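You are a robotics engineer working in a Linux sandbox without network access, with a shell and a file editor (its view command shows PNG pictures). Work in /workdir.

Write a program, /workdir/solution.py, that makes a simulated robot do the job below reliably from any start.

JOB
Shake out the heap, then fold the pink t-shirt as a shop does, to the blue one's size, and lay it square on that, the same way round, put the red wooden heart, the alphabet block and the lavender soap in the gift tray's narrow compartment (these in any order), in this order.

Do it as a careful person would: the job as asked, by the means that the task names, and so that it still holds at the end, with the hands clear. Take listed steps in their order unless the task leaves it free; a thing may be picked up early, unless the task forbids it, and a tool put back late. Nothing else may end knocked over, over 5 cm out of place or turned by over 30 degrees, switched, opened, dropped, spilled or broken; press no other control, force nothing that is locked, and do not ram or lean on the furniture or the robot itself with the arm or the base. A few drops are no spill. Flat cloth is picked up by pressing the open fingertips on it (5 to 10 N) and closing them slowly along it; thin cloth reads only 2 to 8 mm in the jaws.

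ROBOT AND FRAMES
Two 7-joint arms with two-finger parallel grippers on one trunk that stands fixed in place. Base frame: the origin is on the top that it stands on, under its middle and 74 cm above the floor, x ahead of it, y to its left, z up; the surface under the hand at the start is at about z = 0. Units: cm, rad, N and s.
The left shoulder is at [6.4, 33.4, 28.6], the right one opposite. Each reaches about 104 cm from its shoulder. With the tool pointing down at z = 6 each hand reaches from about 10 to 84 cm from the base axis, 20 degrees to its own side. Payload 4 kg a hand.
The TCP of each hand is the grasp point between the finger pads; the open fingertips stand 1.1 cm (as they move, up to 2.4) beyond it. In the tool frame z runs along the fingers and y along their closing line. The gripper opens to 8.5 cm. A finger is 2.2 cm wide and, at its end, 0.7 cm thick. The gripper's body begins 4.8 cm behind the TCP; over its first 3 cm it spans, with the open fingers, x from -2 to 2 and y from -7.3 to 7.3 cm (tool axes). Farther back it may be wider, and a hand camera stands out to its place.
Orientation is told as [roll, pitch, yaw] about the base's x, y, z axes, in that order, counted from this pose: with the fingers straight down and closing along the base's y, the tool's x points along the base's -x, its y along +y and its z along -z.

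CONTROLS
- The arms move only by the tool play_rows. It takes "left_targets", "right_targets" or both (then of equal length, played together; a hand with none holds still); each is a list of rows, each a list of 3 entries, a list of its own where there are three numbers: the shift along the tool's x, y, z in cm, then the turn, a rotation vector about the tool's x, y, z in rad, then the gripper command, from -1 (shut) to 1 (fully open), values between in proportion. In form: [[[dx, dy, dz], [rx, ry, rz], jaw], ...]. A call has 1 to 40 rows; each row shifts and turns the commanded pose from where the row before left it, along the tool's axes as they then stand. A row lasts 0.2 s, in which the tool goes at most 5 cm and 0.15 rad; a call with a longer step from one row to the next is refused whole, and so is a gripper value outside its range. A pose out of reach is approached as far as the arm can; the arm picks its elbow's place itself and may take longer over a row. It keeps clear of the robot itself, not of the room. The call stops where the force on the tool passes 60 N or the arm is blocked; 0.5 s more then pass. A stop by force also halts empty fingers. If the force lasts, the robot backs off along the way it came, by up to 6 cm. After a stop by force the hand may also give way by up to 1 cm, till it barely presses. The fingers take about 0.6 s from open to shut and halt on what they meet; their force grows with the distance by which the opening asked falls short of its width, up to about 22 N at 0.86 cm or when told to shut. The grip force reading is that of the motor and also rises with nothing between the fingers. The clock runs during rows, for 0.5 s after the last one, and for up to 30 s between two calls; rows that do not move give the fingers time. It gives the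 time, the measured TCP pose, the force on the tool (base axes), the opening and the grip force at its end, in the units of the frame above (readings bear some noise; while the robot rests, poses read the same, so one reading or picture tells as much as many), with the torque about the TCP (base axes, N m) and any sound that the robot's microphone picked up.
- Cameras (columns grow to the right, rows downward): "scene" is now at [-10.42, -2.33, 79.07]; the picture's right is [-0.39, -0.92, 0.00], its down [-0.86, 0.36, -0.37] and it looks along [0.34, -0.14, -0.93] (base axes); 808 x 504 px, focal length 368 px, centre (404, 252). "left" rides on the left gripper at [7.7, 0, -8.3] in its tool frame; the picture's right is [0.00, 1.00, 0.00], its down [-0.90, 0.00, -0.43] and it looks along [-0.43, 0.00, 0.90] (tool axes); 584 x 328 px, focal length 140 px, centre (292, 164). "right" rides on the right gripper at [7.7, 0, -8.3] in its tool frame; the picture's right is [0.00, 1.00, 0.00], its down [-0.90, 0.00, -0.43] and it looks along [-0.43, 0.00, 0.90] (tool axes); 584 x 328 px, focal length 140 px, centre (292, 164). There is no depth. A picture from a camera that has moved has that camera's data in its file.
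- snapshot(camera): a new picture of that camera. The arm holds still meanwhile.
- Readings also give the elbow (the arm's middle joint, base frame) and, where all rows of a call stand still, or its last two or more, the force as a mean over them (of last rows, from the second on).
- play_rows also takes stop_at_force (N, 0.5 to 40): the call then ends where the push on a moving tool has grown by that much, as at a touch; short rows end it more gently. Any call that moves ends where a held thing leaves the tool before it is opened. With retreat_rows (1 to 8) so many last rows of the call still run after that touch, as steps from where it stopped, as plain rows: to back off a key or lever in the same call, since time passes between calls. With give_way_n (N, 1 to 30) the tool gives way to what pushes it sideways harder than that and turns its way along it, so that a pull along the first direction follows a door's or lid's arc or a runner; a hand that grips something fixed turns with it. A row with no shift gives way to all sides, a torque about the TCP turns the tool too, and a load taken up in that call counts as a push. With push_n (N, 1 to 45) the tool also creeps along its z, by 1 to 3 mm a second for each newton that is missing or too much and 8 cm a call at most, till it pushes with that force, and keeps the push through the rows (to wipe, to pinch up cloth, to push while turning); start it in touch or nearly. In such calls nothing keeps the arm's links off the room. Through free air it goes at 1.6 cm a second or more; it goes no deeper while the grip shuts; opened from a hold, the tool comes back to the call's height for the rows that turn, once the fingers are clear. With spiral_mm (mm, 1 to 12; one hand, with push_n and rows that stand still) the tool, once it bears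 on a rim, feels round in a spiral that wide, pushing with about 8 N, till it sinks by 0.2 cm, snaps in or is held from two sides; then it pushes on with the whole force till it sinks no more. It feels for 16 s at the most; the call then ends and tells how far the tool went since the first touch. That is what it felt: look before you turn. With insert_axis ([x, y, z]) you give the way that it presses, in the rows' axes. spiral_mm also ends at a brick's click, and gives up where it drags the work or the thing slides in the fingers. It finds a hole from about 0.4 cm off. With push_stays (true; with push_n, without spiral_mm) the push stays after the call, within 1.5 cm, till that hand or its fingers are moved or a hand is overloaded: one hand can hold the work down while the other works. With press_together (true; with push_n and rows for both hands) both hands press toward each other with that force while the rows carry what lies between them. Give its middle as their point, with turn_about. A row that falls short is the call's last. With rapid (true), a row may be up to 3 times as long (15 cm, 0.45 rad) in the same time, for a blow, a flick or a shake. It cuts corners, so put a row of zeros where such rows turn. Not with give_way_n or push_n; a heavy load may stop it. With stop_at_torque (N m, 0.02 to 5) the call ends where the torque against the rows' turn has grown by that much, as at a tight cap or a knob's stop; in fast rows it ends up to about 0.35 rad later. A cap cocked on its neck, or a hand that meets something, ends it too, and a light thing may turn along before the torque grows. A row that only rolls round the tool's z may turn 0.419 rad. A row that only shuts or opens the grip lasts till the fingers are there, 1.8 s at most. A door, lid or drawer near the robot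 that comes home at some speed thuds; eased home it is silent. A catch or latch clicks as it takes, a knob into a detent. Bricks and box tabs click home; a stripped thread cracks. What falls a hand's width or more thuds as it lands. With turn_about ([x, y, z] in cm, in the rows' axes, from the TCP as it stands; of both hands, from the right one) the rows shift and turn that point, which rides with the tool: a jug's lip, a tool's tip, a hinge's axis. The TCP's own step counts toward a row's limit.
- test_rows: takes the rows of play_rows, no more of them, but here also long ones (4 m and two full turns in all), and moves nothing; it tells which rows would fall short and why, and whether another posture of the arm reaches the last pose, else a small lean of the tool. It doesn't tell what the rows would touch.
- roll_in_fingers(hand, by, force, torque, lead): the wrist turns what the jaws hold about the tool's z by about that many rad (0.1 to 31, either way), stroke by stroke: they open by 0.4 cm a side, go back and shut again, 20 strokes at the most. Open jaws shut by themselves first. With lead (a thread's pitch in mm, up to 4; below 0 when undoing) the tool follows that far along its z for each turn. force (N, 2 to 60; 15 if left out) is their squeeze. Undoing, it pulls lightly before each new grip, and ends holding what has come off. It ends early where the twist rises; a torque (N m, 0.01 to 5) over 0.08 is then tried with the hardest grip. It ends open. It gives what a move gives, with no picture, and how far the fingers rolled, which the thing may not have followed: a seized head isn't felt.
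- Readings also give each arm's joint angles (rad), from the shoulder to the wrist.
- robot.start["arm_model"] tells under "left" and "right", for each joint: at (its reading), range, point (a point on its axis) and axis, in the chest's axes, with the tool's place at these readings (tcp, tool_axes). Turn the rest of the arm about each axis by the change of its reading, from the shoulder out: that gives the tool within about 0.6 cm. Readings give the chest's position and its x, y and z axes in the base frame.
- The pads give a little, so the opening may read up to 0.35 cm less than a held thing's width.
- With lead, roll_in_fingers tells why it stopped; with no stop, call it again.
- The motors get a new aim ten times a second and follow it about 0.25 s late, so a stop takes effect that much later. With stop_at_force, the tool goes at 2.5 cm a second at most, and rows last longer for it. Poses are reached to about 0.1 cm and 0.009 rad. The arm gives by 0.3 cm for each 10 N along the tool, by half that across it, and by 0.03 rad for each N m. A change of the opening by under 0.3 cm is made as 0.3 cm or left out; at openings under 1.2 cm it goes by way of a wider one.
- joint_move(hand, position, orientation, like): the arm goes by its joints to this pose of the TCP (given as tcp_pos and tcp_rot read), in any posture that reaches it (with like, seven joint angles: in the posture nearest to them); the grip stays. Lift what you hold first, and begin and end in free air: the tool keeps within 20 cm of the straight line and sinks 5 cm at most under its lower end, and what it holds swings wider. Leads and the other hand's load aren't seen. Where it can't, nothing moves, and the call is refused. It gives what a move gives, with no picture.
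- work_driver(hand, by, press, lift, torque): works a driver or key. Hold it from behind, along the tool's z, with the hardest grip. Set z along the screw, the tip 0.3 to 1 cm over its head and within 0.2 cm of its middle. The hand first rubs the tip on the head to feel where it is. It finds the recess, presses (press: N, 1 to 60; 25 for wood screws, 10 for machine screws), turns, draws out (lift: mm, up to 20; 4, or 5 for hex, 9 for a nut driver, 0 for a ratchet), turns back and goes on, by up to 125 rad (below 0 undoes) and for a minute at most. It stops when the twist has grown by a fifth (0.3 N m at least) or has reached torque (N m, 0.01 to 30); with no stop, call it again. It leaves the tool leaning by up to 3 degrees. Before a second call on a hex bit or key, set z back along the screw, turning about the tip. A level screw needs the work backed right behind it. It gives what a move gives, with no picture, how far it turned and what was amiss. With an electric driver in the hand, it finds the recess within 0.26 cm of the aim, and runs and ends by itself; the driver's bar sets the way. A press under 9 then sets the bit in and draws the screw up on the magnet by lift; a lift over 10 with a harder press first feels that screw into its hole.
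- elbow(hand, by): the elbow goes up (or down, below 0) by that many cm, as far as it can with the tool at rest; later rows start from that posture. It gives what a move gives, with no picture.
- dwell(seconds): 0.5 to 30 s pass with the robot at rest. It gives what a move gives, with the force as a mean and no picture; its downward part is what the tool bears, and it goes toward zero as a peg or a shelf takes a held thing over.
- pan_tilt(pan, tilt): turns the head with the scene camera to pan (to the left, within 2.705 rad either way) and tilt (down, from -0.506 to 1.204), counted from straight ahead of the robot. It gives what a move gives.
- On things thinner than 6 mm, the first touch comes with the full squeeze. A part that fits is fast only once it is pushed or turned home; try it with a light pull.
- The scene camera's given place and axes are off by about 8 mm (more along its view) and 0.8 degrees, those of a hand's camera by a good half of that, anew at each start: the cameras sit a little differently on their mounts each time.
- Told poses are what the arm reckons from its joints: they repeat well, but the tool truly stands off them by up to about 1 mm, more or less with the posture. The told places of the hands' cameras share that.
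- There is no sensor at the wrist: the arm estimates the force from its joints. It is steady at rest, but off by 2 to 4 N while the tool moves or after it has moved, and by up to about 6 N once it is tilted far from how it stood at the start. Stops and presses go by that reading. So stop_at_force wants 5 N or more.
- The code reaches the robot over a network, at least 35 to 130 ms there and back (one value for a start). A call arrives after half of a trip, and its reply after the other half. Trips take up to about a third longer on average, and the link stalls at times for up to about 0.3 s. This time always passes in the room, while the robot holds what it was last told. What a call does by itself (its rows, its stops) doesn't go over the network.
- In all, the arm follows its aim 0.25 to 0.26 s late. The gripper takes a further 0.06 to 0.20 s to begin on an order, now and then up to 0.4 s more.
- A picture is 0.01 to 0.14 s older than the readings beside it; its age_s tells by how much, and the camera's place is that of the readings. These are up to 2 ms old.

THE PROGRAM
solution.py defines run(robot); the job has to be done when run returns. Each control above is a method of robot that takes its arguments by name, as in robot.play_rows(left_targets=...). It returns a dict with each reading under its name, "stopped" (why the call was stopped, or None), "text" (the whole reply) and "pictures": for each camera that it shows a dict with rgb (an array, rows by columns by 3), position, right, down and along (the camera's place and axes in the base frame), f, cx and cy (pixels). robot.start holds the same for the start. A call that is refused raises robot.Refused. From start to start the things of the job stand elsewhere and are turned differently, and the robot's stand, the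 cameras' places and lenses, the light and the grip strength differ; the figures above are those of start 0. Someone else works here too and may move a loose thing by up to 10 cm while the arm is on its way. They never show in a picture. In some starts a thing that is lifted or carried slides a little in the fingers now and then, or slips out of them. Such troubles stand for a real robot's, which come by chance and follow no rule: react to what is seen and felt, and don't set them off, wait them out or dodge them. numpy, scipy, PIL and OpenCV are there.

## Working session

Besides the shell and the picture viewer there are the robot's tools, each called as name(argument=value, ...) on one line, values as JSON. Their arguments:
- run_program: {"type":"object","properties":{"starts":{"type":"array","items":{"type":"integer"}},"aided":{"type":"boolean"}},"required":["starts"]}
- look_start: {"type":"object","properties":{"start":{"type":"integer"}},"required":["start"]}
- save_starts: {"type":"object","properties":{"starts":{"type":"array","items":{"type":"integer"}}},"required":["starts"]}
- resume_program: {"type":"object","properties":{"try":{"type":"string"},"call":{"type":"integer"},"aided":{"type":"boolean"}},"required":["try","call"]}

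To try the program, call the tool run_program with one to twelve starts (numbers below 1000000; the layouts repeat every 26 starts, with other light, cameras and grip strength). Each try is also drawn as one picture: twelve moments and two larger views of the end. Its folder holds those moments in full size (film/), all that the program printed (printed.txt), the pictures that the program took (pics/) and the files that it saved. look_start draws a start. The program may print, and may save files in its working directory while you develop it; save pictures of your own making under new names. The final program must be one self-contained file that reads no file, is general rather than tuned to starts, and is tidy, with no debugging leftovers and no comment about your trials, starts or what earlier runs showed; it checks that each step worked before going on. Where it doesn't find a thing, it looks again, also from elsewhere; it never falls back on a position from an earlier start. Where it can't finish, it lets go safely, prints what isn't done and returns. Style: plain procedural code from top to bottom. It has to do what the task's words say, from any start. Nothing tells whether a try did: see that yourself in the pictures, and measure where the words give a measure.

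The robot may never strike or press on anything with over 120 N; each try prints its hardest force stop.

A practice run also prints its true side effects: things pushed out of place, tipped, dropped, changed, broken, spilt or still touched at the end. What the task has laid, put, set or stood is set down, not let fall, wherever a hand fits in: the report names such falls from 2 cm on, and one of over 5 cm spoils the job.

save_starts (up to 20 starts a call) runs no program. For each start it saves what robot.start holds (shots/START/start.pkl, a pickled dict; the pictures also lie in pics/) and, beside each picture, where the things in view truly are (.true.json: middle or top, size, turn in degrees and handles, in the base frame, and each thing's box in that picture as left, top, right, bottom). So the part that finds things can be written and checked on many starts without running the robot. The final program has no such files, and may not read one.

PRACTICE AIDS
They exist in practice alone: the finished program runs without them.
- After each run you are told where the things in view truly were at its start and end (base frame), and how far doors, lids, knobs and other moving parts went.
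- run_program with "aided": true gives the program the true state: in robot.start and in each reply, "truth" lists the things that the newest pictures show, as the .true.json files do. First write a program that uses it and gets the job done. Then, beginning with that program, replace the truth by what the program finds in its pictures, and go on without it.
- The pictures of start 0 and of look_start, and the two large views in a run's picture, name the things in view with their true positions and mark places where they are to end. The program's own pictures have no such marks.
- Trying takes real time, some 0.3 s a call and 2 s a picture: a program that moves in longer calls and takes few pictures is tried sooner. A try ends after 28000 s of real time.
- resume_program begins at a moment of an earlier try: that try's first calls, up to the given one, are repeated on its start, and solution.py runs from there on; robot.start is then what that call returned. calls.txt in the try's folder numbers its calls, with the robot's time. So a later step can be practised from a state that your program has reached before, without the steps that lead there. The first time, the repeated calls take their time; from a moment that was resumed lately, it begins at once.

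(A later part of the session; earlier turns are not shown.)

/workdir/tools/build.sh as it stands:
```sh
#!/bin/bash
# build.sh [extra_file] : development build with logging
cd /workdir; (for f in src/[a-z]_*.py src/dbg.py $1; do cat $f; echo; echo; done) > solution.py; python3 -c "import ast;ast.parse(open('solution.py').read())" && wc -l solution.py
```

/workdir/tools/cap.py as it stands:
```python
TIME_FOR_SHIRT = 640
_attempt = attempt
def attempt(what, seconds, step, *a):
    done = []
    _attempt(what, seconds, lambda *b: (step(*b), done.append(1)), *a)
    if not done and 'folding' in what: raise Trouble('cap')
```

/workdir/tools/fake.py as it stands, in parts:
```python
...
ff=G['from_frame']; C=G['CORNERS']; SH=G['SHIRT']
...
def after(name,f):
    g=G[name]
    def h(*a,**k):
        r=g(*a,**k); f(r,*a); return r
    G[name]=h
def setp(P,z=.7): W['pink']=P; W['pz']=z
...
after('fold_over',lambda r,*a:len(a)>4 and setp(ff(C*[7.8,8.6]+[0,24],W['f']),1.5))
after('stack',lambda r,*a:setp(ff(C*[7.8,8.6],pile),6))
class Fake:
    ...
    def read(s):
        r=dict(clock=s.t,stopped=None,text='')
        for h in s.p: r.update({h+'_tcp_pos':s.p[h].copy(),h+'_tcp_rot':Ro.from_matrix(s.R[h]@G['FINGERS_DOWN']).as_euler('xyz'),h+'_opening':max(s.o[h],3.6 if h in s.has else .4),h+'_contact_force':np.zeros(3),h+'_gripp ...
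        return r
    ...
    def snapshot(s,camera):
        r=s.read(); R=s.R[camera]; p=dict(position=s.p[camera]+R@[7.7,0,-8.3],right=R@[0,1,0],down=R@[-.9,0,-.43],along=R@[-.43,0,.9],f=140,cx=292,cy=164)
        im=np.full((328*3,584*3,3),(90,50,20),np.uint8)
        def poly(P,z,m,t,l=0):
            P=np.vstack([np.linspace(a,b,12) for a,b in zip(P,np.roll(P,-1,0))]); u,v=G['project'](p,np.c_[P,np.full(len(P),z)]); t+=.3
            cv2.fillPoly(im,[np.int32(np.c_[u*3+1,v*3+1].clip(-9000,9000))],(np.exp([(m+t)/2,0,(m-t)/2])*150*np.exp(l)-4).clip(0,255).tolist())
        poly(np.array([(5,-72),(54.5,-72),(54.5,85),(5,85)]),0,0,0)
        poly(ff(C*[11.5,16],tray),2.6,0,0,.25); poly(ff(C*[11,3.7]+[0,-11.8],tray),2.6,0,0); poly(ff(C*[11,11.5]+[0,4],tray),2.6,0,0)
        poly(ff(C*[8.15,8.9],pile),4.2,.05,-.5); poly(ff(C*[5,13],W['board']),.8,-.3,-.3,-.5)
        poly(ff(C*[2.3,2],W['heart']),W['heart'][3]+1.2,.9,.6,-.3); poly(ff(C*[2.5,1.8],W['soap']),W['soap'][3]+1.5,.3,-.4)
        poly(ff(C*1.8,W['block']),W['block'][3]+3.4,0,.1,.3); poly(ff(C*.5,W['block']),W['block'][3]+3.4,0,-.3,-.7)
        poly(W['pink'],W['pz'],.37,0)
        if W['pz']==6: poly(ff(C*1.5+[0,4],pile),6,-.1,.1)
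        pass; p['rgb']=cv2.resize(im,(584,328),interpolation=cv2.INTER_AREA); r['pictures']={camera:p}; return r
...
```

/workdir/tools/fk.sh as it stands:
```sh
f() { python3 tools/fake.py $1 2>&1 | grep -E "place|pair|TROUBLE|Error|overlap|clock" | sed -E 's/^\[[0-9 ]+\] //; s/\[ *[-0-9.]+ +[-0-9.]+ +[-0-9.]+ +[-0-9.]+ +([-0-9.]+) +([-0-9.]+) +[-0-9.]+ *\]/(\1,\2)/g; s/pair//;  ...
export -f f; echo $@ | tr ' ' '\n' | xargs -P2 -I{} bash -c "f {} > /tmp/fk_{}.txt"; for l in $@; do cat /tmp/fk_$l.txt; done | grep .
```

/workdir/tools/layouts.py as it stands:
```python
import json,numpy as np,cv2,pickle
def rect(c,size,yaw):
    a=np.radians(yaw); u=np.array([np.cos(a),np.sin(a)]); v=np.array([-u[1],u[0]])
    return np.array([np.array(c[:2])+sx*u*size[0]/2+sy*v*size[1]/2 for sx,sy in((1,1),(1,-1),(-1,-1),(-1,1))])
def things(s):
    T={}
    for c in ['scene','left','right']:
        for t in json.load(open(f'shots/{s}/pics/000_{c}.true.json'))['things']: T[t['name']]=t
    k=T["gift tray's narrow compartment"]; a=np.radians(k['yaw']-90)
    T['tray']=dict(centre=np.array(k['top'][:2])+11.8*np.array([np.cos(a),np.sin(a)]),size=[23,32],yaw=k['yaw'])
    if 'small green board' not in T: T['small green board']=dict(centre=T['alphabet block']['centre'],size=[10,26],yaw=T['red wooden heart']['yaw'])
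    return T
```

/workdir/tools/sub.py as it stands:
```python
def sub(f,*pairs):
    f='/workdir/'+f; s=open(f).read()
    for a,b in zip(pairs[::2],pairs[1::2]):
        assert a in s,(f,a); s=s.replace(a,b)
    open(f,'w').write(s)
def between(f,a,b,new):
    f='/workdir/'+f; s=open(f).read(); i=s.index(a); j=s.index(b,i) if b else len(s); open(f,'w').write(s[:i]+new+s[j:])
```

```bash
cd /workdir; python3 - <<'E'
exec(open('/workdir/tools/sub.py').read())
sub('tools/fake.py',"h+'_gripper_force':10}","h+'_gripper_force':10,h+'_elbow':np.zeros(3),h+'_joint angles':np.zeros(7)}",
"after('stack',lambda r,*a:setp(ff(C*[7.8,8.6],pile),6))","after('stack',lambda r,*a:setp(ff([(-10.3,-8.6),(10,-8.6),(7.8,8.6),(-7.8,8.6)],pile),6))\nafter('tuck_in',lambda r,p:setp(ff(np.where((G['to_frame'](W['pink'],pile)[:,:1]*p[0]>0),C*[7.8,8.6],G['to_frame'](W['pink'],pile)),pile),6))",
"        if W['pz']==6: poly(ff(C*1.5+[0,4],pile),6,-.1,.1)","""        xs=np.linspace(-4.4,4.4,9)
        if W['pz']==6: poly(ff(C*1.5+[0,4],pile),6,-.1,.1); poly(ff(np.vstack([np.c_[xs,-2-.15*xs**2],np.c_[xs,-2.3-.15*xs**2][::-1]]),pile),6,.37,0,-.3)
        if len(W['pink'])==len(SH) and W['pz']<1:
            o=(W['pink'][0]+W['pink'][-1])/2; f=np.r_[o,G['bearing']((W['pink'][6]+W['pink'][7])/2-o)]; poly(ff(np.vstack([np.c_[xs,30+.075*xs**2],np.c_[xs,30.3+.075*xs**2][::-1]]),f),.7,.37,0,-.3)""")
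E
tools/build.sh tools/cap.py; time python3 tools/fake.py 6 2>&1 | grep -vE "pinched|turned|near|search|board" | cut -c1-170 | tail -42
```

```text
1613 solution.py
[97 138] STATE area 648 body 1.63 hem 0.15 face 1 [23.3 -5.   0. ] 
[97 138] GUESS clean
[97 138] lay_by_end -1 face 0 [ 33.  -19.1  -1.6] heading -1.57 side strain 0.25 tilt 0.03
[119 161] span 37.1 0.0
[124 174] STATE area 917 body 0.15 hem 0.15 face 1 [ 33.  -20.9   1.6] 
[124 174] ready? miss 0.15 rough 0.0 sleeves -19.99 20.01 corner 0.19 neck [ 0.5 29.9] leeway 0.0
[124 174] lay_by_end 1 face 1 [47.4 -5.   0. ] heading 0.0 home strain 0.4 tilt 0.0
[146 200] span 37.2 0.0
[151 212] STATE area 915 body 0.14 hem 0.15 face 1 [20.6 -5.   0. ] 
[151 212] ready? miss 0.14 rough 0.0 sleeves -19.98 20.02 corner 0.23 neck [ 0.5 29.9] leeway 0.0
[151 212] pair 0.07 [ 22.2 -17.8   1.    3.1   0.    0.    0. ] [ 44.  -25.    1.    3.1   0.    0.    0. ] tilt 0.0
[161 229] pair 0.07 [22.6  7.8  1.   3.1  0.   0.   0. ] [45.  14.8  1.   3.1  0.   0.   0. ] tilt 0.0
[171 244] FOLDED [36.9 -5.1 -0. ] [15.8 32.2] 0.98 0.28 
[171 244] pair 0.36 [20.8  0.5  1.   1.6  0.   0.3  0. ] [ 20.8 -10.4   1.    1.6   0.    0.1   0. ] tilt 0.0
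[181 262] FOLDED [44.6 -5.4 -0. ] [15.8 17.2] 1.01 0.21 
[183 263] pile [38.8 34.9  0.1] None
[183 263] pair 0.24 [36.   0.2  1.   4.7  0.   0.1  0. ] [ 36.  -10.7   1.    1.6  -0.   -0.1   0. ] tilt 0.0
[192 279] packet laid l:[44.5 41.3  5.5] F[0. 0. 0.] o0.4 j3 0.00 r:[46.  30.5  5.5] F[0. 0. 0.] o0.4 j3 0.00
[195 286] SIDES [ 2.  -0.2  2.3  0.2]
[198 293] tucked l:[32.3 43.   4.4] F[0. 0. 0.] o5.0 j3 0.00 r:[ 42. -15.  30.] F[0. 0. 0.] o4.0 j3 0.00
[201 298] SIDES [ 2.  -0.2 -0.   0.2]
[204 305] tucked l:[42.  48.7 30. ] F[0. 0. 0.] o4.0 j3 0.00 r:[34.7 25.3  4.4] F[0. 0. 0.] o5.0 j3 0.00
[207 311] SIDES [-0.1 -0.2 -0.   0.2]
[207 311] STACKED beyond [-0.1 -0.2 -0.   0.2] fill 0.99 print 10.06 collar [ 0.  -2.5] 0.1 pleats 0.0 None None
[213 321] pushed l:[42. 15. 30.] F[0. 0. 0.] o4.0 j3 0.00 r:[ 44.  -48.8   0.1] F[0. 0. 0.] o3.0 j3 0.00
[223 333] pushed l:[42. 15. 30.] F[0. 0. 0.] o4.0 j3 0.00 r:[ 39.6 -34.9   0.1] F[0. 0. 0.] o3.0 j3 0.00
[229 338] item block right [ 45.8 -32.8   1.5   3.4   0.    0.    0. ] [21.9 39.1  1.5  3.3  0.   0.   0. ] 0.8
[231 343] tray [34.5 34.3  0.1] 0.15 None
[231 343] item block right [ 45.8 -32.8   1.5   3.4   0.    0.    0. ] [21.9 39.   1.5  3.3  0.   0.   0. ] 0.09
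[238 352] took l:[42.  56.9 30. ] F[0. 0. 0.] o4.0 j3 0.00 r:[ 45.7 -32.8   1. ] F[0. 0. 0.] o3.6 j3 0.00
[242 362] set down l:[42.  56.9 30. ] F[0. 0. 0.] o4.0 j3 0.00 r:[21.9 39.   0.7] F[0. 0. 0.] o3.6 j3 0.00
[247 372] item soap right [ 48.2 -40.2   1.5   3.5   0.    0.    0. ] [22.8 32.6  1.5  3.3  0.   0.   0. ] 0.03
[249 376] tray [34.5 34.3  0.1] 0.15 None
[249 376] item soap right [ 48.2 -40.2   1.5   3.5   0.    0.    0. ] [22.8 32.6  1.5  3.3  0.   0.   0. ] 0.03
[256 385] took l:[42.  56.9 30. ] F[0. 0. 0.] o4.0 j3 0.00 r:[ 48.2 -40.1   1. ] F[0. 0. 0.] o3.6 j3 0.00
[260 396] set down l:[42.  56.9 30. ] F[0. 0. 0.] o4.0 j3 0.00 r:[22.8 32.6  0.6] F[0. 0. 0.] o3.6 j3 0.00
[265 405] item heart right [ 43.2 -25.4   1.5   3.5   0.    0.    0. ] [23.7 26.3  1.5  3.3  0.   0.   0. ] 0.03
[267 409] tray [34.5 34.3  0.1] 0.15 None
[267 409] item heart right [ 43.2 -25.4   1.5   3.5   0.    0.    0. ] [23.7 26.3  1.5  3.3  0.   0.   0. ] 0.03
[274 418] took l:[42.  53.3 30. ] F[0. 0. 0.] o4.0 j3 0.00 r:[ 43.1 -25.6   1. ] F[0. 0. 0.] o3.6 j3 0.00
[278 426] set down l:[42.  53.3 30. ] F[0. 0. 0.] o4.0 j3 0.00 r:[23.7 26.3  0.6] F[0. 0. 0.] o3.6 j3 0.00
clock 437
real	0m7.278s
user	0m7.325s
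sys	0m0.247s
```

```bash
cd /workdir; bash tools/fk.sh 0 2 4 7 9 11 12 15 19 20 23 25 | cut -c1-260
```

```text
0 place [ 20.4 -15.    0. ] 0.0| 0.17 (0.1,-0.) (0.1,-0.) t 0.03| 0.07 (0.,0.) (0.,0.) t 0.0| 0.45 (0.,0.5) (0.,0.4) t 0.0| 0.17 (0.,0.1) (0.,-0.1) t 0.0|clock 405|
2 place [ 20.4 -20.    0. ] 0.01|ov 1.35|ov 1.34| 0.36 (0.2,-0.1) (0.2,-0.1) t 0.06| 0.07 (0.,0.) (0.,0.) t 0.0| 0.9 (0.,0.5) (0.,0.4) t 0.14| 0.17 (0.,0.1) (0.,-0.1) t 0.0|clock 411|
4 place [20.4 -3.   0. ] 0.0| 0.07 (0.,0.) (0.,0.) t 0.0| 0.07 (0.,0.) (0.,0.) t 0.0| 0.19 (0.,0.1) (-0.,-0.1) t 0.0| 0.25 (0.,0.1) (-0.,-0.1) t 0.0|clock 414|
7 place [20.4  3.   0. ] 0.0| 0.07 (0.,0.) (0.,0.) t 0.0| 0.08 (0.,0.) (0.,0.) t 0.0| 0.19 (0.,0.1) (-0.,-0.1) t 0.0| 0.29 (0.,0.1) (-0.,-0.1) t 0.0|clock 375|
9 place [20.4 -1.   0. ] 0.0| 0.07 (0.,0.) (0.,0.) t 0.0| 0.07 (0.,0.) (0.,0.) t 0.0| 0.19 (0.,0.1) (-0.,-0.1) t 0.0| 0.24 (0.,0.1) (-0.,-0.1) t 0.0|clock 405|
11 place [20.4 -1.   0. ] 0.0| 0.07 (0.,0.) (0.,0.) t 0.0| 0.07 (0.,0.) (0.,0.) t 0.0| 0.19 (0.,0.1) (-0.,-0.1) t 0.0| 0.28 (0.,0.1) (-0.,-0.1) t 0.0|clock 409|
12 place [20.4  2.   0. ] 0.0| 0.07 (0.,0.) (0.,0.) t 0.0| 0.08 (0.,0.) (0.,0.) t 0.0| 0.19 (0.,0.1) (-0.,-0.1) t 0.0| 0.26 (0.,0.1) (-0.,-0.1) t 0.0|clock 377|
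15 place [20.4 18.   0. ] 0.01| 0.08 (0.,0.) (0.,0.) t 0.0| 0.34 (0.2,0.1) (0.2,0.1) t 0.06| 0.72 (0.,-0.4) (0.,-0.5) t 0.09| 0.54 (0.,0.1) (0.,-0.1) t 0.0|clock 379|
19 place [20.4 -2.   0. ] 0.0| 0.07 (0.,0.) (0.,0.) t 0.0| 0.07 (0.,0.) (0.,0.) t 0.0| 0.19 (0.,0.1) (-0.,-0.1) t 0.0| 0.31 (0.,0.1) (-0.,-0.1) t 0.0|clock 397|
20 place [20.4  4.   0. ] 0.0| 0.07 (0.,0.) (0.,0.) t 0.0| 0.08 (0.,0.) (0.,0.) t 0.0| 0.33 (0.,0.) (0.,-0.2) t 0.0| 0.41 (0.,0.1) (-0.,-0.1) t 0.0|clock 379|
23 place [20.4  9.   0. ] 0.0| 0.07 (0.,0.) (0.,0.) t 0.0| 0.08 (0.,0.) (0.,0.) t 0.0| 0.39 (-0.,-0.2) (-0.,-0.4) t 0.01| 0.46 (0.,0.1) (-0.,-0.1) t 0.0|clock 374|
25 place [20.4  5.   0. ] 0.0| 0.07 (0.,0.) (0.,0.) t 0.0| 0.08 (0.,0.) (0.,0.) t 0.0| 0.35 (0.,-0.1) (0.,-0.3) t 0.0| 0.45 (0.,0.1) (-0.,-0.1) t 0.0|clock 374|
```

run_program(starts=[30,33,35,37,38,45,46,49,53,57,80,93], aided=true)

```text
start 30: the program ran to its end; ended at 746 s after 383 calls; force stops 0; side effects: gift board was pushed out of place; picture: runs/027_start30/film.png
truly, at the start (base frame, cm): pink baby t-shirt middle [18.7, -47.9, 3.4], its own corners (two of the hem, then the upper outer ends) [[23.8, -44.4, 0.2], [20.7, -45.9, 0.2], [11.2, -42.0, 0.6], [21.5, -57.3, 0.1]], the middle of its top edge [10.4, -51.5, 0.8], 23% lying open; red wooden heart middle [30.0, -33.1, 1.7], turned -15.0 degrees; gift tray's narrow compartment top [27.2, 39.5, 0.5], turned 80.0 degrees; alphabet block middle [32.0, -25.6, 2.6], turned -9.0 degrees; lavender soap middle [33.9, -18.2, 1.9], turned -20.0 degrees; small green board middle [32.0, -25.6, 0.4], turned -15.0 degrees
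truly, at the end (base frame, cm): pink baby t-shirt middle [36.3, -3.3, 0.5], its own corners (two of the hem, then the upper outer ends) [[20.1, -16.1, 0.2], [19.3, 8.9, 0.8], [42.5, 11.0, 0.1], [42.5, -17.0, 0.1]], the middle of its top edge [51.6, -3.2, 0.2], 90% lying open; red wooden heart middle [25.3, -50.4, 1.7], turned -15.0 degrees; gift tray's narrow compartment top [27.3, 39.5, 0.5], turned 80.0 degrees; alphabet block middle [27.3, -42.9, 2.6], turned -9.0 degrees; lavender soap middle [29.2, -35.5, 1.9], turned -20.0 degrees; small green board middle [27.3, -43.0, 0.4], turned -15.0 degrees; white gift tray middle [38.9, 37.5, 1.3], turned 80.0 degrees; folded blue baby t-shirt middle [43.2, 37.0, 3.5], turned 81.0 degrees; folded yellow baby t-shirt middle [42.8, 37.8, 1.5], turned 80.0 degrees
Not done: folding the pink shirt and laying it on the blue one (time ran out before the shirt lay flat)
The job is not finished: cap
clock 746

start 33: the program ran to its end; ended at 769 s after 401 calls; force stops 0; side effects: gift board was pushed out of place; picture: runs/027_start33/film.png
truly, at the start (base frame, cm): pink baby t-shirt middle [36.3, 6.5, 3.0], its own corners (two of the hem, then the upper outer ends) [[37.8, 3.7, 0.1], [31.5, 1.2, 0.2], [28.6, 3.1, 0.1], [42.5, 11.8, 0.2]], the middle of its top edge [32.7, 5.3, 3.4], 22% lying open; red wooden heart middle [43.0, -27.9, 1.7], turned -25.0 degrees; gift tray's narrow compartment top [21.1, 40.6, 0.5], turned 91.0 degrees; alphabet block middle [46.3, -20.9, 2.6], turned -19.0 degrees; lavender soap middle [49.4, -14.0, 1.9], turned -30.0 degrees; small green board middle [46.3, -20.9, 0.4], turned -25.0 degrees
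truly, at the end (base frame, cm): pink baby t-shirt middle [39.4, 40.4, 5.7], its own corners (two of the hem, then the upper outer ends) [[31.1, 31.9, 6.6], [30.7, 46.7, 5.7], [37.2, 36.7, 5.1], [37.1, 43.6, 5.6]], the middle of its top edge [31.3, 40.4, 6.2], 29% lying open; red wooden heart middle [35.8, -44.1, 1.7], turned -24.0 degrees; gift tray's narrow compartment top [21.1, 40.6, 0.5], turned 91.0 degrees; alphabet block middle [39.0, -37.0, 2.6], turned -18.0 degrees; lavender soap middle [42.2, -30.1, 1.9], turned -29.0 degrees; folded blue baby t-shirt middle [37.2, 40.9, 3.5], turned 91.0 degrees; folded yellow baby t-shirt middle [36.7, 40.9, 1.5], turned 90.0 degrees; white gift tray middle [32.9, 40.7, 1.3], turned 91.0 degrees; small green board middle [39.0, -37.0, 0.4], turned -24.0 degrees
Not done: folding the pink shirt and laying it on the blue one (the pink shirt does not lie square on the blue one)
The job is not finished: cap
clock 769

start 35: the program ran to its end; ended at 604 s after 316 calls; force stops 0; side effects: none; picture: runs/027_start35/film.png
truly, at the start (base frame, cm): pink baby t-shirt middle [29.9, -36.5, 3.4], its own corners (two of the hem, then the upper outer ends) [[35.2, -33.4, 0.2], [31.9, -34.7, 0.2], [22.7, -30.3, 0.6], [32.1, -46.1, 0.1]], the middle of its top edge [21.3, -39.7, 0.8], 24% lying open; red wooden heart middle [31.7, -20.8, 1.7], turned 21.0 degrees; gift tray's narrow compartment top [25.1, 42.2, 0.5], turned 77.0 degrees; alphabet block middle [28.9, -13.6, 2.6], turned 27.0 degrees; lavender soap middle [26.2, -6.5, 1.9], turned 16.0 degrees; small green board middle [28.9, -13.6, 0.4], turned 21.0 degrees
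truly, at the end (base frame, cm): pink baby t-shirt middle [42.9, 37.6, 5.8], its own corners (two of the hem, then the upper outer ends) [[32.9, 36.3, 5.3], [35.8, 44.1, 5.7], [43.5, 41.7, 5.5], [44.0, 36.8, 6.3]], the middle of its top edge [34.4, 38.8, 5.5], 28% lying open; red wooden heart middle [23.6, 35.8, 1.4], turned 7.0 degrees; gift tray's narrow compartment top [25.1, 42.2, 0.5], turned 77.0 degrees; alphabet block middle [26.7, 48.4, 2.3], turned 76.0 degrees; lavender soap middle [25.2, 42.1, 1.6], turned -14.0 degrees; folded blue baby t-shirt middle [40.8, 38.6, 3.5], turned 77.0 degrees; folded yellow baby t-shirt middle [40.4, 39.5, 1.5], turned 76.0 degrees; white gift tray middle [36.6, 39.4, 1.3], turned 77.0 degrees; small green board middle [29.1, -13.3, 0.4], turned 21.0 degrees
clock 604

start 37: the program ran to its end; ended at 746 s after 392 calls; force stops 0; side effects: gift board was pushed out of place; picture: runs/027_start37/film.png
truly, at the start (base frame, cm): pink baby t-shirt middle [16.2, -46.0, 3.4], its own corners (two of the hem, then the upper outer ends) [[21.7, -43.3, 0.2], [18.4, -44.3, 0.2], [9.4, -39.3, 0.6], [17.9, -55.7, 0.1]], the middle of its top edge [7.5, -48.6, 0.8], 23% lying open; red wooden heart middle [40.5, -30.6, 1.7], turned -33.0 degrees; gift tray's narrow compartment top [27.5, 38.9, 0.5], turned 85.0 degrees; alphabet block middle [44.8, -24.2, 2.6], turned -27.0 degrees; lavender soap middle [48.9, -17.8, 1.9], turned -38.0 degrees; small green board middle [44.8, -24.2, 0.4], turned -33.0 degrees
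truly, at the end (base frame, cm): pink baby t-shirt middle [44.0, -0.5, 1.4], its own corners (two of the hem, then the upper outer ends) [[55.3, -2.5, 0.2], [51.5, 6.1, 1.7], [43.8, -4.2, 1.6], [43.8, 3.9, 1.0]], the middle of its top edge [51.6, 0.4, 0.2], 26% lying open; red wooden heart middle [31.0, -45.9, 1.7], turned -33.0 degrees; gift tray's narrow compartment top [27.5, 38.9, 0.5], turned 85.0 degrees; alphabet block middle [35.2, -39.4, 2.6], turned -27.0 degrees; lavender soap middle [39.3, -33.0, 1.9], turned -38.0 degrees; folded blue baby t-shirt middle [43.6, 37.6, 3.5], turned 85.0 degrees; folded yellow baby t-shirt middle [43.2, 38.0, 1.5], turned 84.0 degrees; white gift tray middle [39.3, 37.8, 1.3], turned 85.0 degrees
Not done: folding the pink shirt and laying it on the blue one (a fold came out askew)
The job is not finished: cap
clock 746

start 38: the program ran to its end; ended at 850 s after 437 calls; force stops 0; side effects: none; picture: runs/027_start38/film.png
truly, at the start (base frame, cm): pink baby t-shirt middle [36.3, 6.6, 3.0], its own corners (two of the hem, then the upper outer ends) [[37.8, 3.7, 0.1], [31.5, 1.2, 0.2], [28.6, 3.1, 0.1], [42.5, 11.8, 0.2]], the middle of its top edge [32.7, 5.3, 3.4], 22% lying open; red wooden heart middle [36.1, -20.1, 1.7], turned 100.0 degrees; gift tray's narrow compartment top [22.4, 43.6, 0.5], turned 80.0 degrees; alphabet block middle [28.5, -21.5, 2.6], turned 106.0 degrees; lavender soap middle [21.0, -22.9, 1.9], turned 95.0 degrees; small green board middle [28.5, -21.5, 0.4], turned 100.0 degrees
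truly, at the end (base frame, cm): pink baby t-shirt middle [39.7, 40.7, 5.9], its own corners (two of the hem, then the upper outer ends) [[32.1, 39.4, 5.7], [34.9, 48.1, 5.6], [37.8, 36.5, 6.6], [37.8, 44.1, 5.8]], the middle of its top edge [31.6, 43.6, 4.9], 28% lying open; red wooden heart middle [21.4, 37.4, 1.4], turned -5.0 degrees; gift tray's narrow compartment top [22.4, 43.6, 0.5], turned 80.0 degrees; alphabet block middle [23.6, 50.0, 2.3], turned 170.0 degrees; lavender soap middle [22.5, 43.8, 1.6], turned 169.0 degrees; folded blue baby t-shirt middle [38.3, 41.0, 3.5], turned 80.0 degrees; folded yellow baby t-shirt middle [37.9, 41.8, 1.5], turned 79.0 degrees; small green board middle [28.3, -21.4, 0.4], turned 101.0 degrees; white gift tray middle [34.0, 41.5, 1.3], turned 80.0 degrees
clock 850

start 45: the program ran to its end; ended at 750 s after 414 calls; force stops 0; side effects: gift board was pushed out of place; picture: runs/027_start45/film.png
truly, at the start (base frame, cm): pink baby t-shirt middle [34.7, 5.4, 3.0], its own corners (two of the hem, then the upper outer ends) [[33.2, 8.3, 0.1], [39.5, 10.8, 0.2], [42.4, 8.9, 0.1], [28.5, 0.2, 0.1]], the middle of its top edge [38.3, 6.7, 3.4], 22% lying open; red wooden heart middle [33.2, -23.3, 1.7], turned -67.0 degrees; gift tray's narrow compartment top [26.7, 35.8, 0.5], turned 97.0 degrees; alphabet block middle [40.3, -20.3, 2.6], turned -61.0 degrees; lavender soap middle [47.3, -17.3, 1.9], turned -72.0 degrees; small green board middle [40.3, -20.3, 0.4], turned -67.0 degrees
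truly, at the end (base frame, cm): pink baby t-shirt middle [44.9, 37.9, 5.7], its own corners (two of the hem, then the upper outer ends) [[36.4, 31.0, 6.0], [35.8, 45.9, 5.4], [40.7, 36.0, 5.0], [43.9, 42.5, 6.0]], the middle of its top edge [37.2, 34.4, 5.7], 30% lying open; red wooden heart middle [32.6, -37.1, 1.7], turned -67.0 degrees; gift tray's narrow compartment top [26.7, 35.8, 0.5], turned 97.0 degrees; alphabet block middle [39.7, -34.1, 2.6], turned -61.0 degrees; lavender soap middle [46.7, -31.1, 1.9], turned -72.0 degrees; folded blue baby t-shirt middle [42.7, 38.0, 3.5], turned 97.0 degrees; folded yellow baby t-shirt middle [42.1, 37.5, 1.5], turned 97.0 degrees; white gift tray middle [38.4, 37.3, 1.3], turned 97.0 degrees; small green board middle [39.7, -34.1, 0.4], turned -67.0 degrees
Not done: folding the pink shirt and laying it on the blue one (the pink shirt does not lie square on the blue one)
The job is not finished: cap
clock 750

start 46: the program ran to its end; ended at 746 s after 406 calls; force stops 0; side effects: none; picture: runs/027_start46/film.png
truly, at the start (base frame, cm): pink baby t-shirt middle [36.3, 6.5, 3.0], its own corners (two of the hem, then the upper outer ends) [[37.8, 3.7, 0.1], [31.5, 1.2, 0.2], [28.6, 3.1, 0.1], [42.5, 11.8, 0.2]], the middle of its top edge [32.7, 5.3, 3.4], 22% lying open; red wooden heart middle [35.6, -23.2, 1.7], turned 96.0 degrees; gift tray's narrow compartment top [24.4, 42.2, 0.5], turned 102.0 degrees; alphabet block middle [27.9, -24.1, 2.6], turned 102.0 degrees; lavender soap middle [20.3, -24.9, 1.9], turned 91.0 degrees; small green board middle [27.9, -24.1, 0.4], turned 96.0 degrees
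truly, at the end (base frame, cm): pink baby t-shirt middle [31.5, 1.0, 0.6], its own corners (two of the hem, then the upper outer ends) [[47.9, -10.0, 0.4], [44.7, 13.5, 1.1], [26.0, 20.2, 0.9], [25.0, -17.5, 0.2]], the middle of its top edge [33.2, 1.2, 0.6], 67% lying open; red wooden heart middle [36.0, -26.5, 1.7], turned 96.0 degrees; gift tray's narrow compartment top [24.4, 42.2, 0.5], turned 102.0 degrees; alphabet block middle [28.3, -27.3, 2.6], turned 102.0 degrees; lavender soap middle [20.7, -28.1, 1.9], turned 91.0 degrees; small green board middle [28.3, -27.3, 0.4], turned 96.0 degrees; white gift tray middle [35.9, 44.7, 1.3], turned 102.0 degrees; folded blue baby t-shirt middle [40.1, 45.8, 3.5], turned 103.0 degrees; folded yellow baby t-shirt middle [39.6, 45.1, 1.5], turned 102.0 degrees
Not done: folding the pink shirt and laying it on the blue one (time ran out before the shirt lay flat)
The job is not finished: cap
clock 746

start 49: the program ran to its end; ended at 741 s after 396 calls; force stops 0; side effects: gift board was pushed out of place; picture: runs/027_start49/film.png
truly, at the start (base frame, cm): pink baby t-shirt middle [36.4, 6.3, 3.4], its own corners (two of the hem, then the upper outer ends) [[40.3, 1.5, 0.2], [38.6, 4.6, 0.2], [41.5, 14.3, 0.6], [27.4, 2.6, 0.1]], the middle of its top edge [32.1, 14.3, 0.8], 23% lying open; red wooden heart middle [42.3, -16.4, 1.7], turned 118.0 degrees; gift tray's narrow compartment top [24.9, 43.6, 0.5], turned 106.0 degrees; alphabet block middle [35.5, -20.0, 2.6], turned 124.0 degrees; lavender soap middle [28.7, -23.5, 1.9], turned 113.0 degrees; small green board middle [35.5, -20.0, 0.4], turned 118.0 degrees
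truly, at the end (base frame, cm): pink baby t-shirt middle [32.0, 5.0, 0.6], its own corners (two of the hem, then the upper outer ends) [[24.9, -15.8, 1.0], [38.3, 2.3, 0.5], [22.4, 24.7, 0.4], [47.9, -4.7, 0.2]], the middle of its top edge [41.2, 15.6, 0.2], 66% lying open; gift tray's narrow compartment top [24.9, 43.6, 0.5], turned 106.0 degrees; alphabet block middle [39.6, -27.9, 2.6], turned 123.0 degrees; lavender soap middle [32.9, -31.4, 1.9], turned 112.0 degrees; small green board middle [39.6, -27.9, 0.4], turned 117.0 degrees; white gift tray middle [36.3, 47.0, 1.3], turned 106.0 degrees; folded blue baby t-shirt middle [40.4, 48.4, 3.5], turned 107.0 degrees; folded yellow baby t-shirt middle [39.9, 47.7, 1.5], turned 106.0 degrees
Not done: folding the pink shirt and laying it on the blue one (time ran out before the shirt lay flat)
The job is not finished: cap
clock 741

start 53: the program ran to its end; ended at 783 s after 399 calls; force stops 0; side effects: gift board was pushed out of place; picture: runs/027_start53/film.png
truly, at the start (base frame, cm): pink baby t-shirt middle [29.6, 0.7, 3.4], its own corners (two of the hem, then the upper outer ends) [[25.7, 5.5, 0.2], [27.4, 2.4, 0.2], [24.5, -7.3, 0.6], [38.6, 4.4, 0.1]], the middle of its top edge [33.9, -7.3, 0.8], 23% lying open; red wooden heart middle [37.5, -19.0, 1.7], turned 86.0 degrees; gift tray's narrow compartment top [17.6, 36.6, 0.5], turned 94.0 degrees; alphabet block middle [29.8, -18.4, 2.6], turned 92.0 degrees; lavender soap middle [22.2, -17.9, 1.9], turned 81.0 degrees; small green board middle [29.8, -18.4, 0.4], turned 86.0 degrees
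truly, at the end (base frame, cm): pink baby t-shirt middle [32.8, -1.4, 0.5], its own corners (two of the hem, then the upper outer ends) [[24.5, -22.1, 0.3], [38.3, -4.1, 0.2], [25.4, 20.1, 0.6], [48.6, -12.1, 0.5]], the middle of its top edge [41.8, 8.1, 0.2], 71% lying open; red wooden heart middle [36.5, -34.1, 1.7], turned 86.0 degrees; gift tray's narrow compartment top [17.6, 36.6, 0.5], turned 94.0 degrees; alphabet block middle [28.8, -33.6, 2.6], turned 92.0 degrees; lavender soap middle [21.2, -33.1, 1.9], turned 81.0 degrees; small green board middle [28.8, -33.6, 0.4], turned 86.0 degrees; white gift tray middle [29.4, 37.4, 1.3], turned 94.0 degrees; folded blue baby t-shirt middle [33.7, 37.9, 3.5], turned 94.0 degrees; folded yellow baby t-shirt middle [33.1, 37.6, 1.5], turned 93.0 degrees
Not done: folding the pink shirt and laying it on the blue one (time ran out before the shirt lay flat)
The job is not finished: cap
clock 783

start 57: the program ran to its end; ended at 847 s after 447 calls; force stops 0; side effects: none; picture: runs/027_start57/film.png
truly, at the start (base frame, cm): pink baby t-shirt middle [36.3, 6.5, 3.0], its own corners (two of the hem, then the upper outer ends) [[37.8, 3.7, 0.1], [31.5, 1.2, 0.2], [28.6, 3.1, 0.1], [42.5, 11.8, 0.2]], the middle of its top edge [32.7, 5.3, 3.4], 22% lying open; red wooden heart middle [29.0, -21.1, 1.7], turned -84.0 degrees; gift tray's narrow compartment top [21.9, 39.2, 0.5], turned 107.0 degrees; alphabet block middle [36.7, -20.3, 2.6], turned -78.0 degrees; lavender soap middle [44.2, -19.5, 1.9], turned -89.0 degrees; small green board middle [36.7, -20.3, 0.4], turned -84.0 degrees
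truly, at the end (base frame, cm): pink baby t-shirt middle [39.4, 44.2, 5.9], its own corners (two of the hem, then the upper outer ends) [[34.2, 36.3, 5.5], [30.3, 48.5, 5.8], [39.5, 39.7, 5.9], [34.6, 45.1, 6.1]], the middle of its top edge [31.3, 42.3, 4.8], 28% lying open; red wooden heart middle [23.7, 32.8, 1.4], turned -161.0 degrees; gift tray's narrow compartment top [21.9, 39.2, 0.5], turned 107.0 degrees; alphabet block middle [20.3, 45.3, 2.3], turned 20.0 degrees; lavender soap middle [21.9, 39.0, 1.6], turned -162.0 degrees; small green board middle [36.8, -20.5, 0.4], turned -84.0 degrees; folded blue baby t-shirt middle [37.3, 44.2, 3.5], turned 108.0 degrees; folded yellow baby t-shirt middle [36.8, 43.5, 1.5], turned 107.0 degrees; white gift tray middle [33.2, 42.7, 1.3], turned 107.0 degrees
clock 847

start 80: the program ran to its end; ended at 801 s after 416 calls; force stops 0; side effects: gift board was pushed out of place; picture: runs/027_start80/film.png
truly, at the start (base frame, cm): pink baby t-shirt middle [28.6, -57.6, 3.4], its own corners (two of the hem, then the upper outer ends) [[34.3, -55.5, 0.2], [31.0, -56.2, 0.2], [22.6, -50.2, 0.6], [29.0, -67.5, 0.1]], the middle of its top edge [19.6, -59.1, 0.8], 23% lying open; red wooden heart middle [19.4, -37.3, 1.7], turned -84.0 degrees; gift tray's narrow compartment top [27.0, 14.0, 0.5], turned 104.0 degrees; alphabet block middle [27.1, -36.6, 2.6], turned -78.0 degrees; lavender soap middle [34.7, -35.8, 1.9], turned -89.0 degrees; small green board middle [27.1, -36.6, 0.4], turned -84.0 degrees; folded blue baby t-shirt middle [42.6, 18.0, 3.5], turned 104.0 degrees; folded yellow baby t-shirt middle [42.1, 17.3, 1.5], turned 103.0 degrees; white gift tray middle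 [38.5, 16.8, 1.3], turned 104.0 degrees
truly, at the end (base frame, cm): pink baby t-shirt middle [39.1, -21.0, 0.6], its own corners (two of the hem, then the upper outer ends) [[36.9, -18.3, 0.2], [48.8, -1.5, 1.1], [23.5, -8.7, 0.7], [46.5, -36.3, 0.1]], the middle of its top edge [28.6, -29.5, 0.2], 70% lying open; red wooden heart middle [22.3, -60.2, 1.7], turned -73.0 degrees; gift tray's narrow compartment top [27.0, 14.0, 0.5], turned 104.0 degrees; alphabet block middle [29.7, -57.9, 2.6], turned -66.0 degrees; lavender soap middle [36.9, -55.6, 1.9], turned -78.0 degrees; folded blue baby t-shirt middle [42.6, 18.0, 3.5], turned 104.0 degrees; folded yellow baby t-shirt middle [42.1, 17.3, 1.5], turned 103.0 degrees; white gift tray middle [38.5, 16.8, 1.3], turned 104.0 degrees; small green board middle [29.7, -57.9, 0.4], turned -73.0 degrees
Not done: folding the pink shirt and laying it on the blue one (time ran out before the shirt lay flat)
The job is not finished: cap
clock 801

start 93: the program ran to its end; ended at 551 s after 273 calls; force stops 0; side effects: none; picture: runs/027_start93/film.png
truly, at the start (base frame, cm): pink baby t-shirt middle [29.4, -29.3, 3.4], its own corners (two of the hem, then the upper outer ends) [[34.4, -25.7, 0.2], [31.3, -27.2, 0.2], [21.6, -23.7, 0.6], [32.5, -38.6, 0.1]], the middle of its top edge [21.2, -33.2, 0.8], 24% lying open; red wooden heart middle [44.7, -0.1, 1.7], turned 89.0 degrees; gift tray's narrow compartment top [25.1, 59.3, 0.5], turned 84.0 degrees; alphabet block middle [36.9, 0.0, 2.6], turned 95.0 degrees; lavender soap middle [29.3, 0.1, 1.9], turned 84.0 degrees; small green board middle [36.9, 0.0, 0.4], turned 89.0 degrees
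truly, at the end (base frame, cm): pink baby t-shirt middle [43.3, 57.3, 6.1], its own corners (two of the hem, then the upper outer ends) [[35.7, 54.4, 6.7], [37.0, 62.5, 6.3], [45.2, 58.6, 5.2], [41.5, 60.3, 7.3]], the middle of its top edge [35.0, 57.3, 6.3], 26% lying open; red wooden heart middle [24.8, 52.8, 1.4], turned 173.0 degrees; gift tray's narrow compartment top [25.1, 59.3, 0.5], turned 84.0 degrees; alphabet block middle [26.0, 65.6, 2.3], turned 174.0 degrees; lavender soap middle [25.4, 59.2, 1.6], turned 174.0 degrees; small green board middle [37.2, -0.4, 0.4], turned 90.0 degrees
clock 551
```

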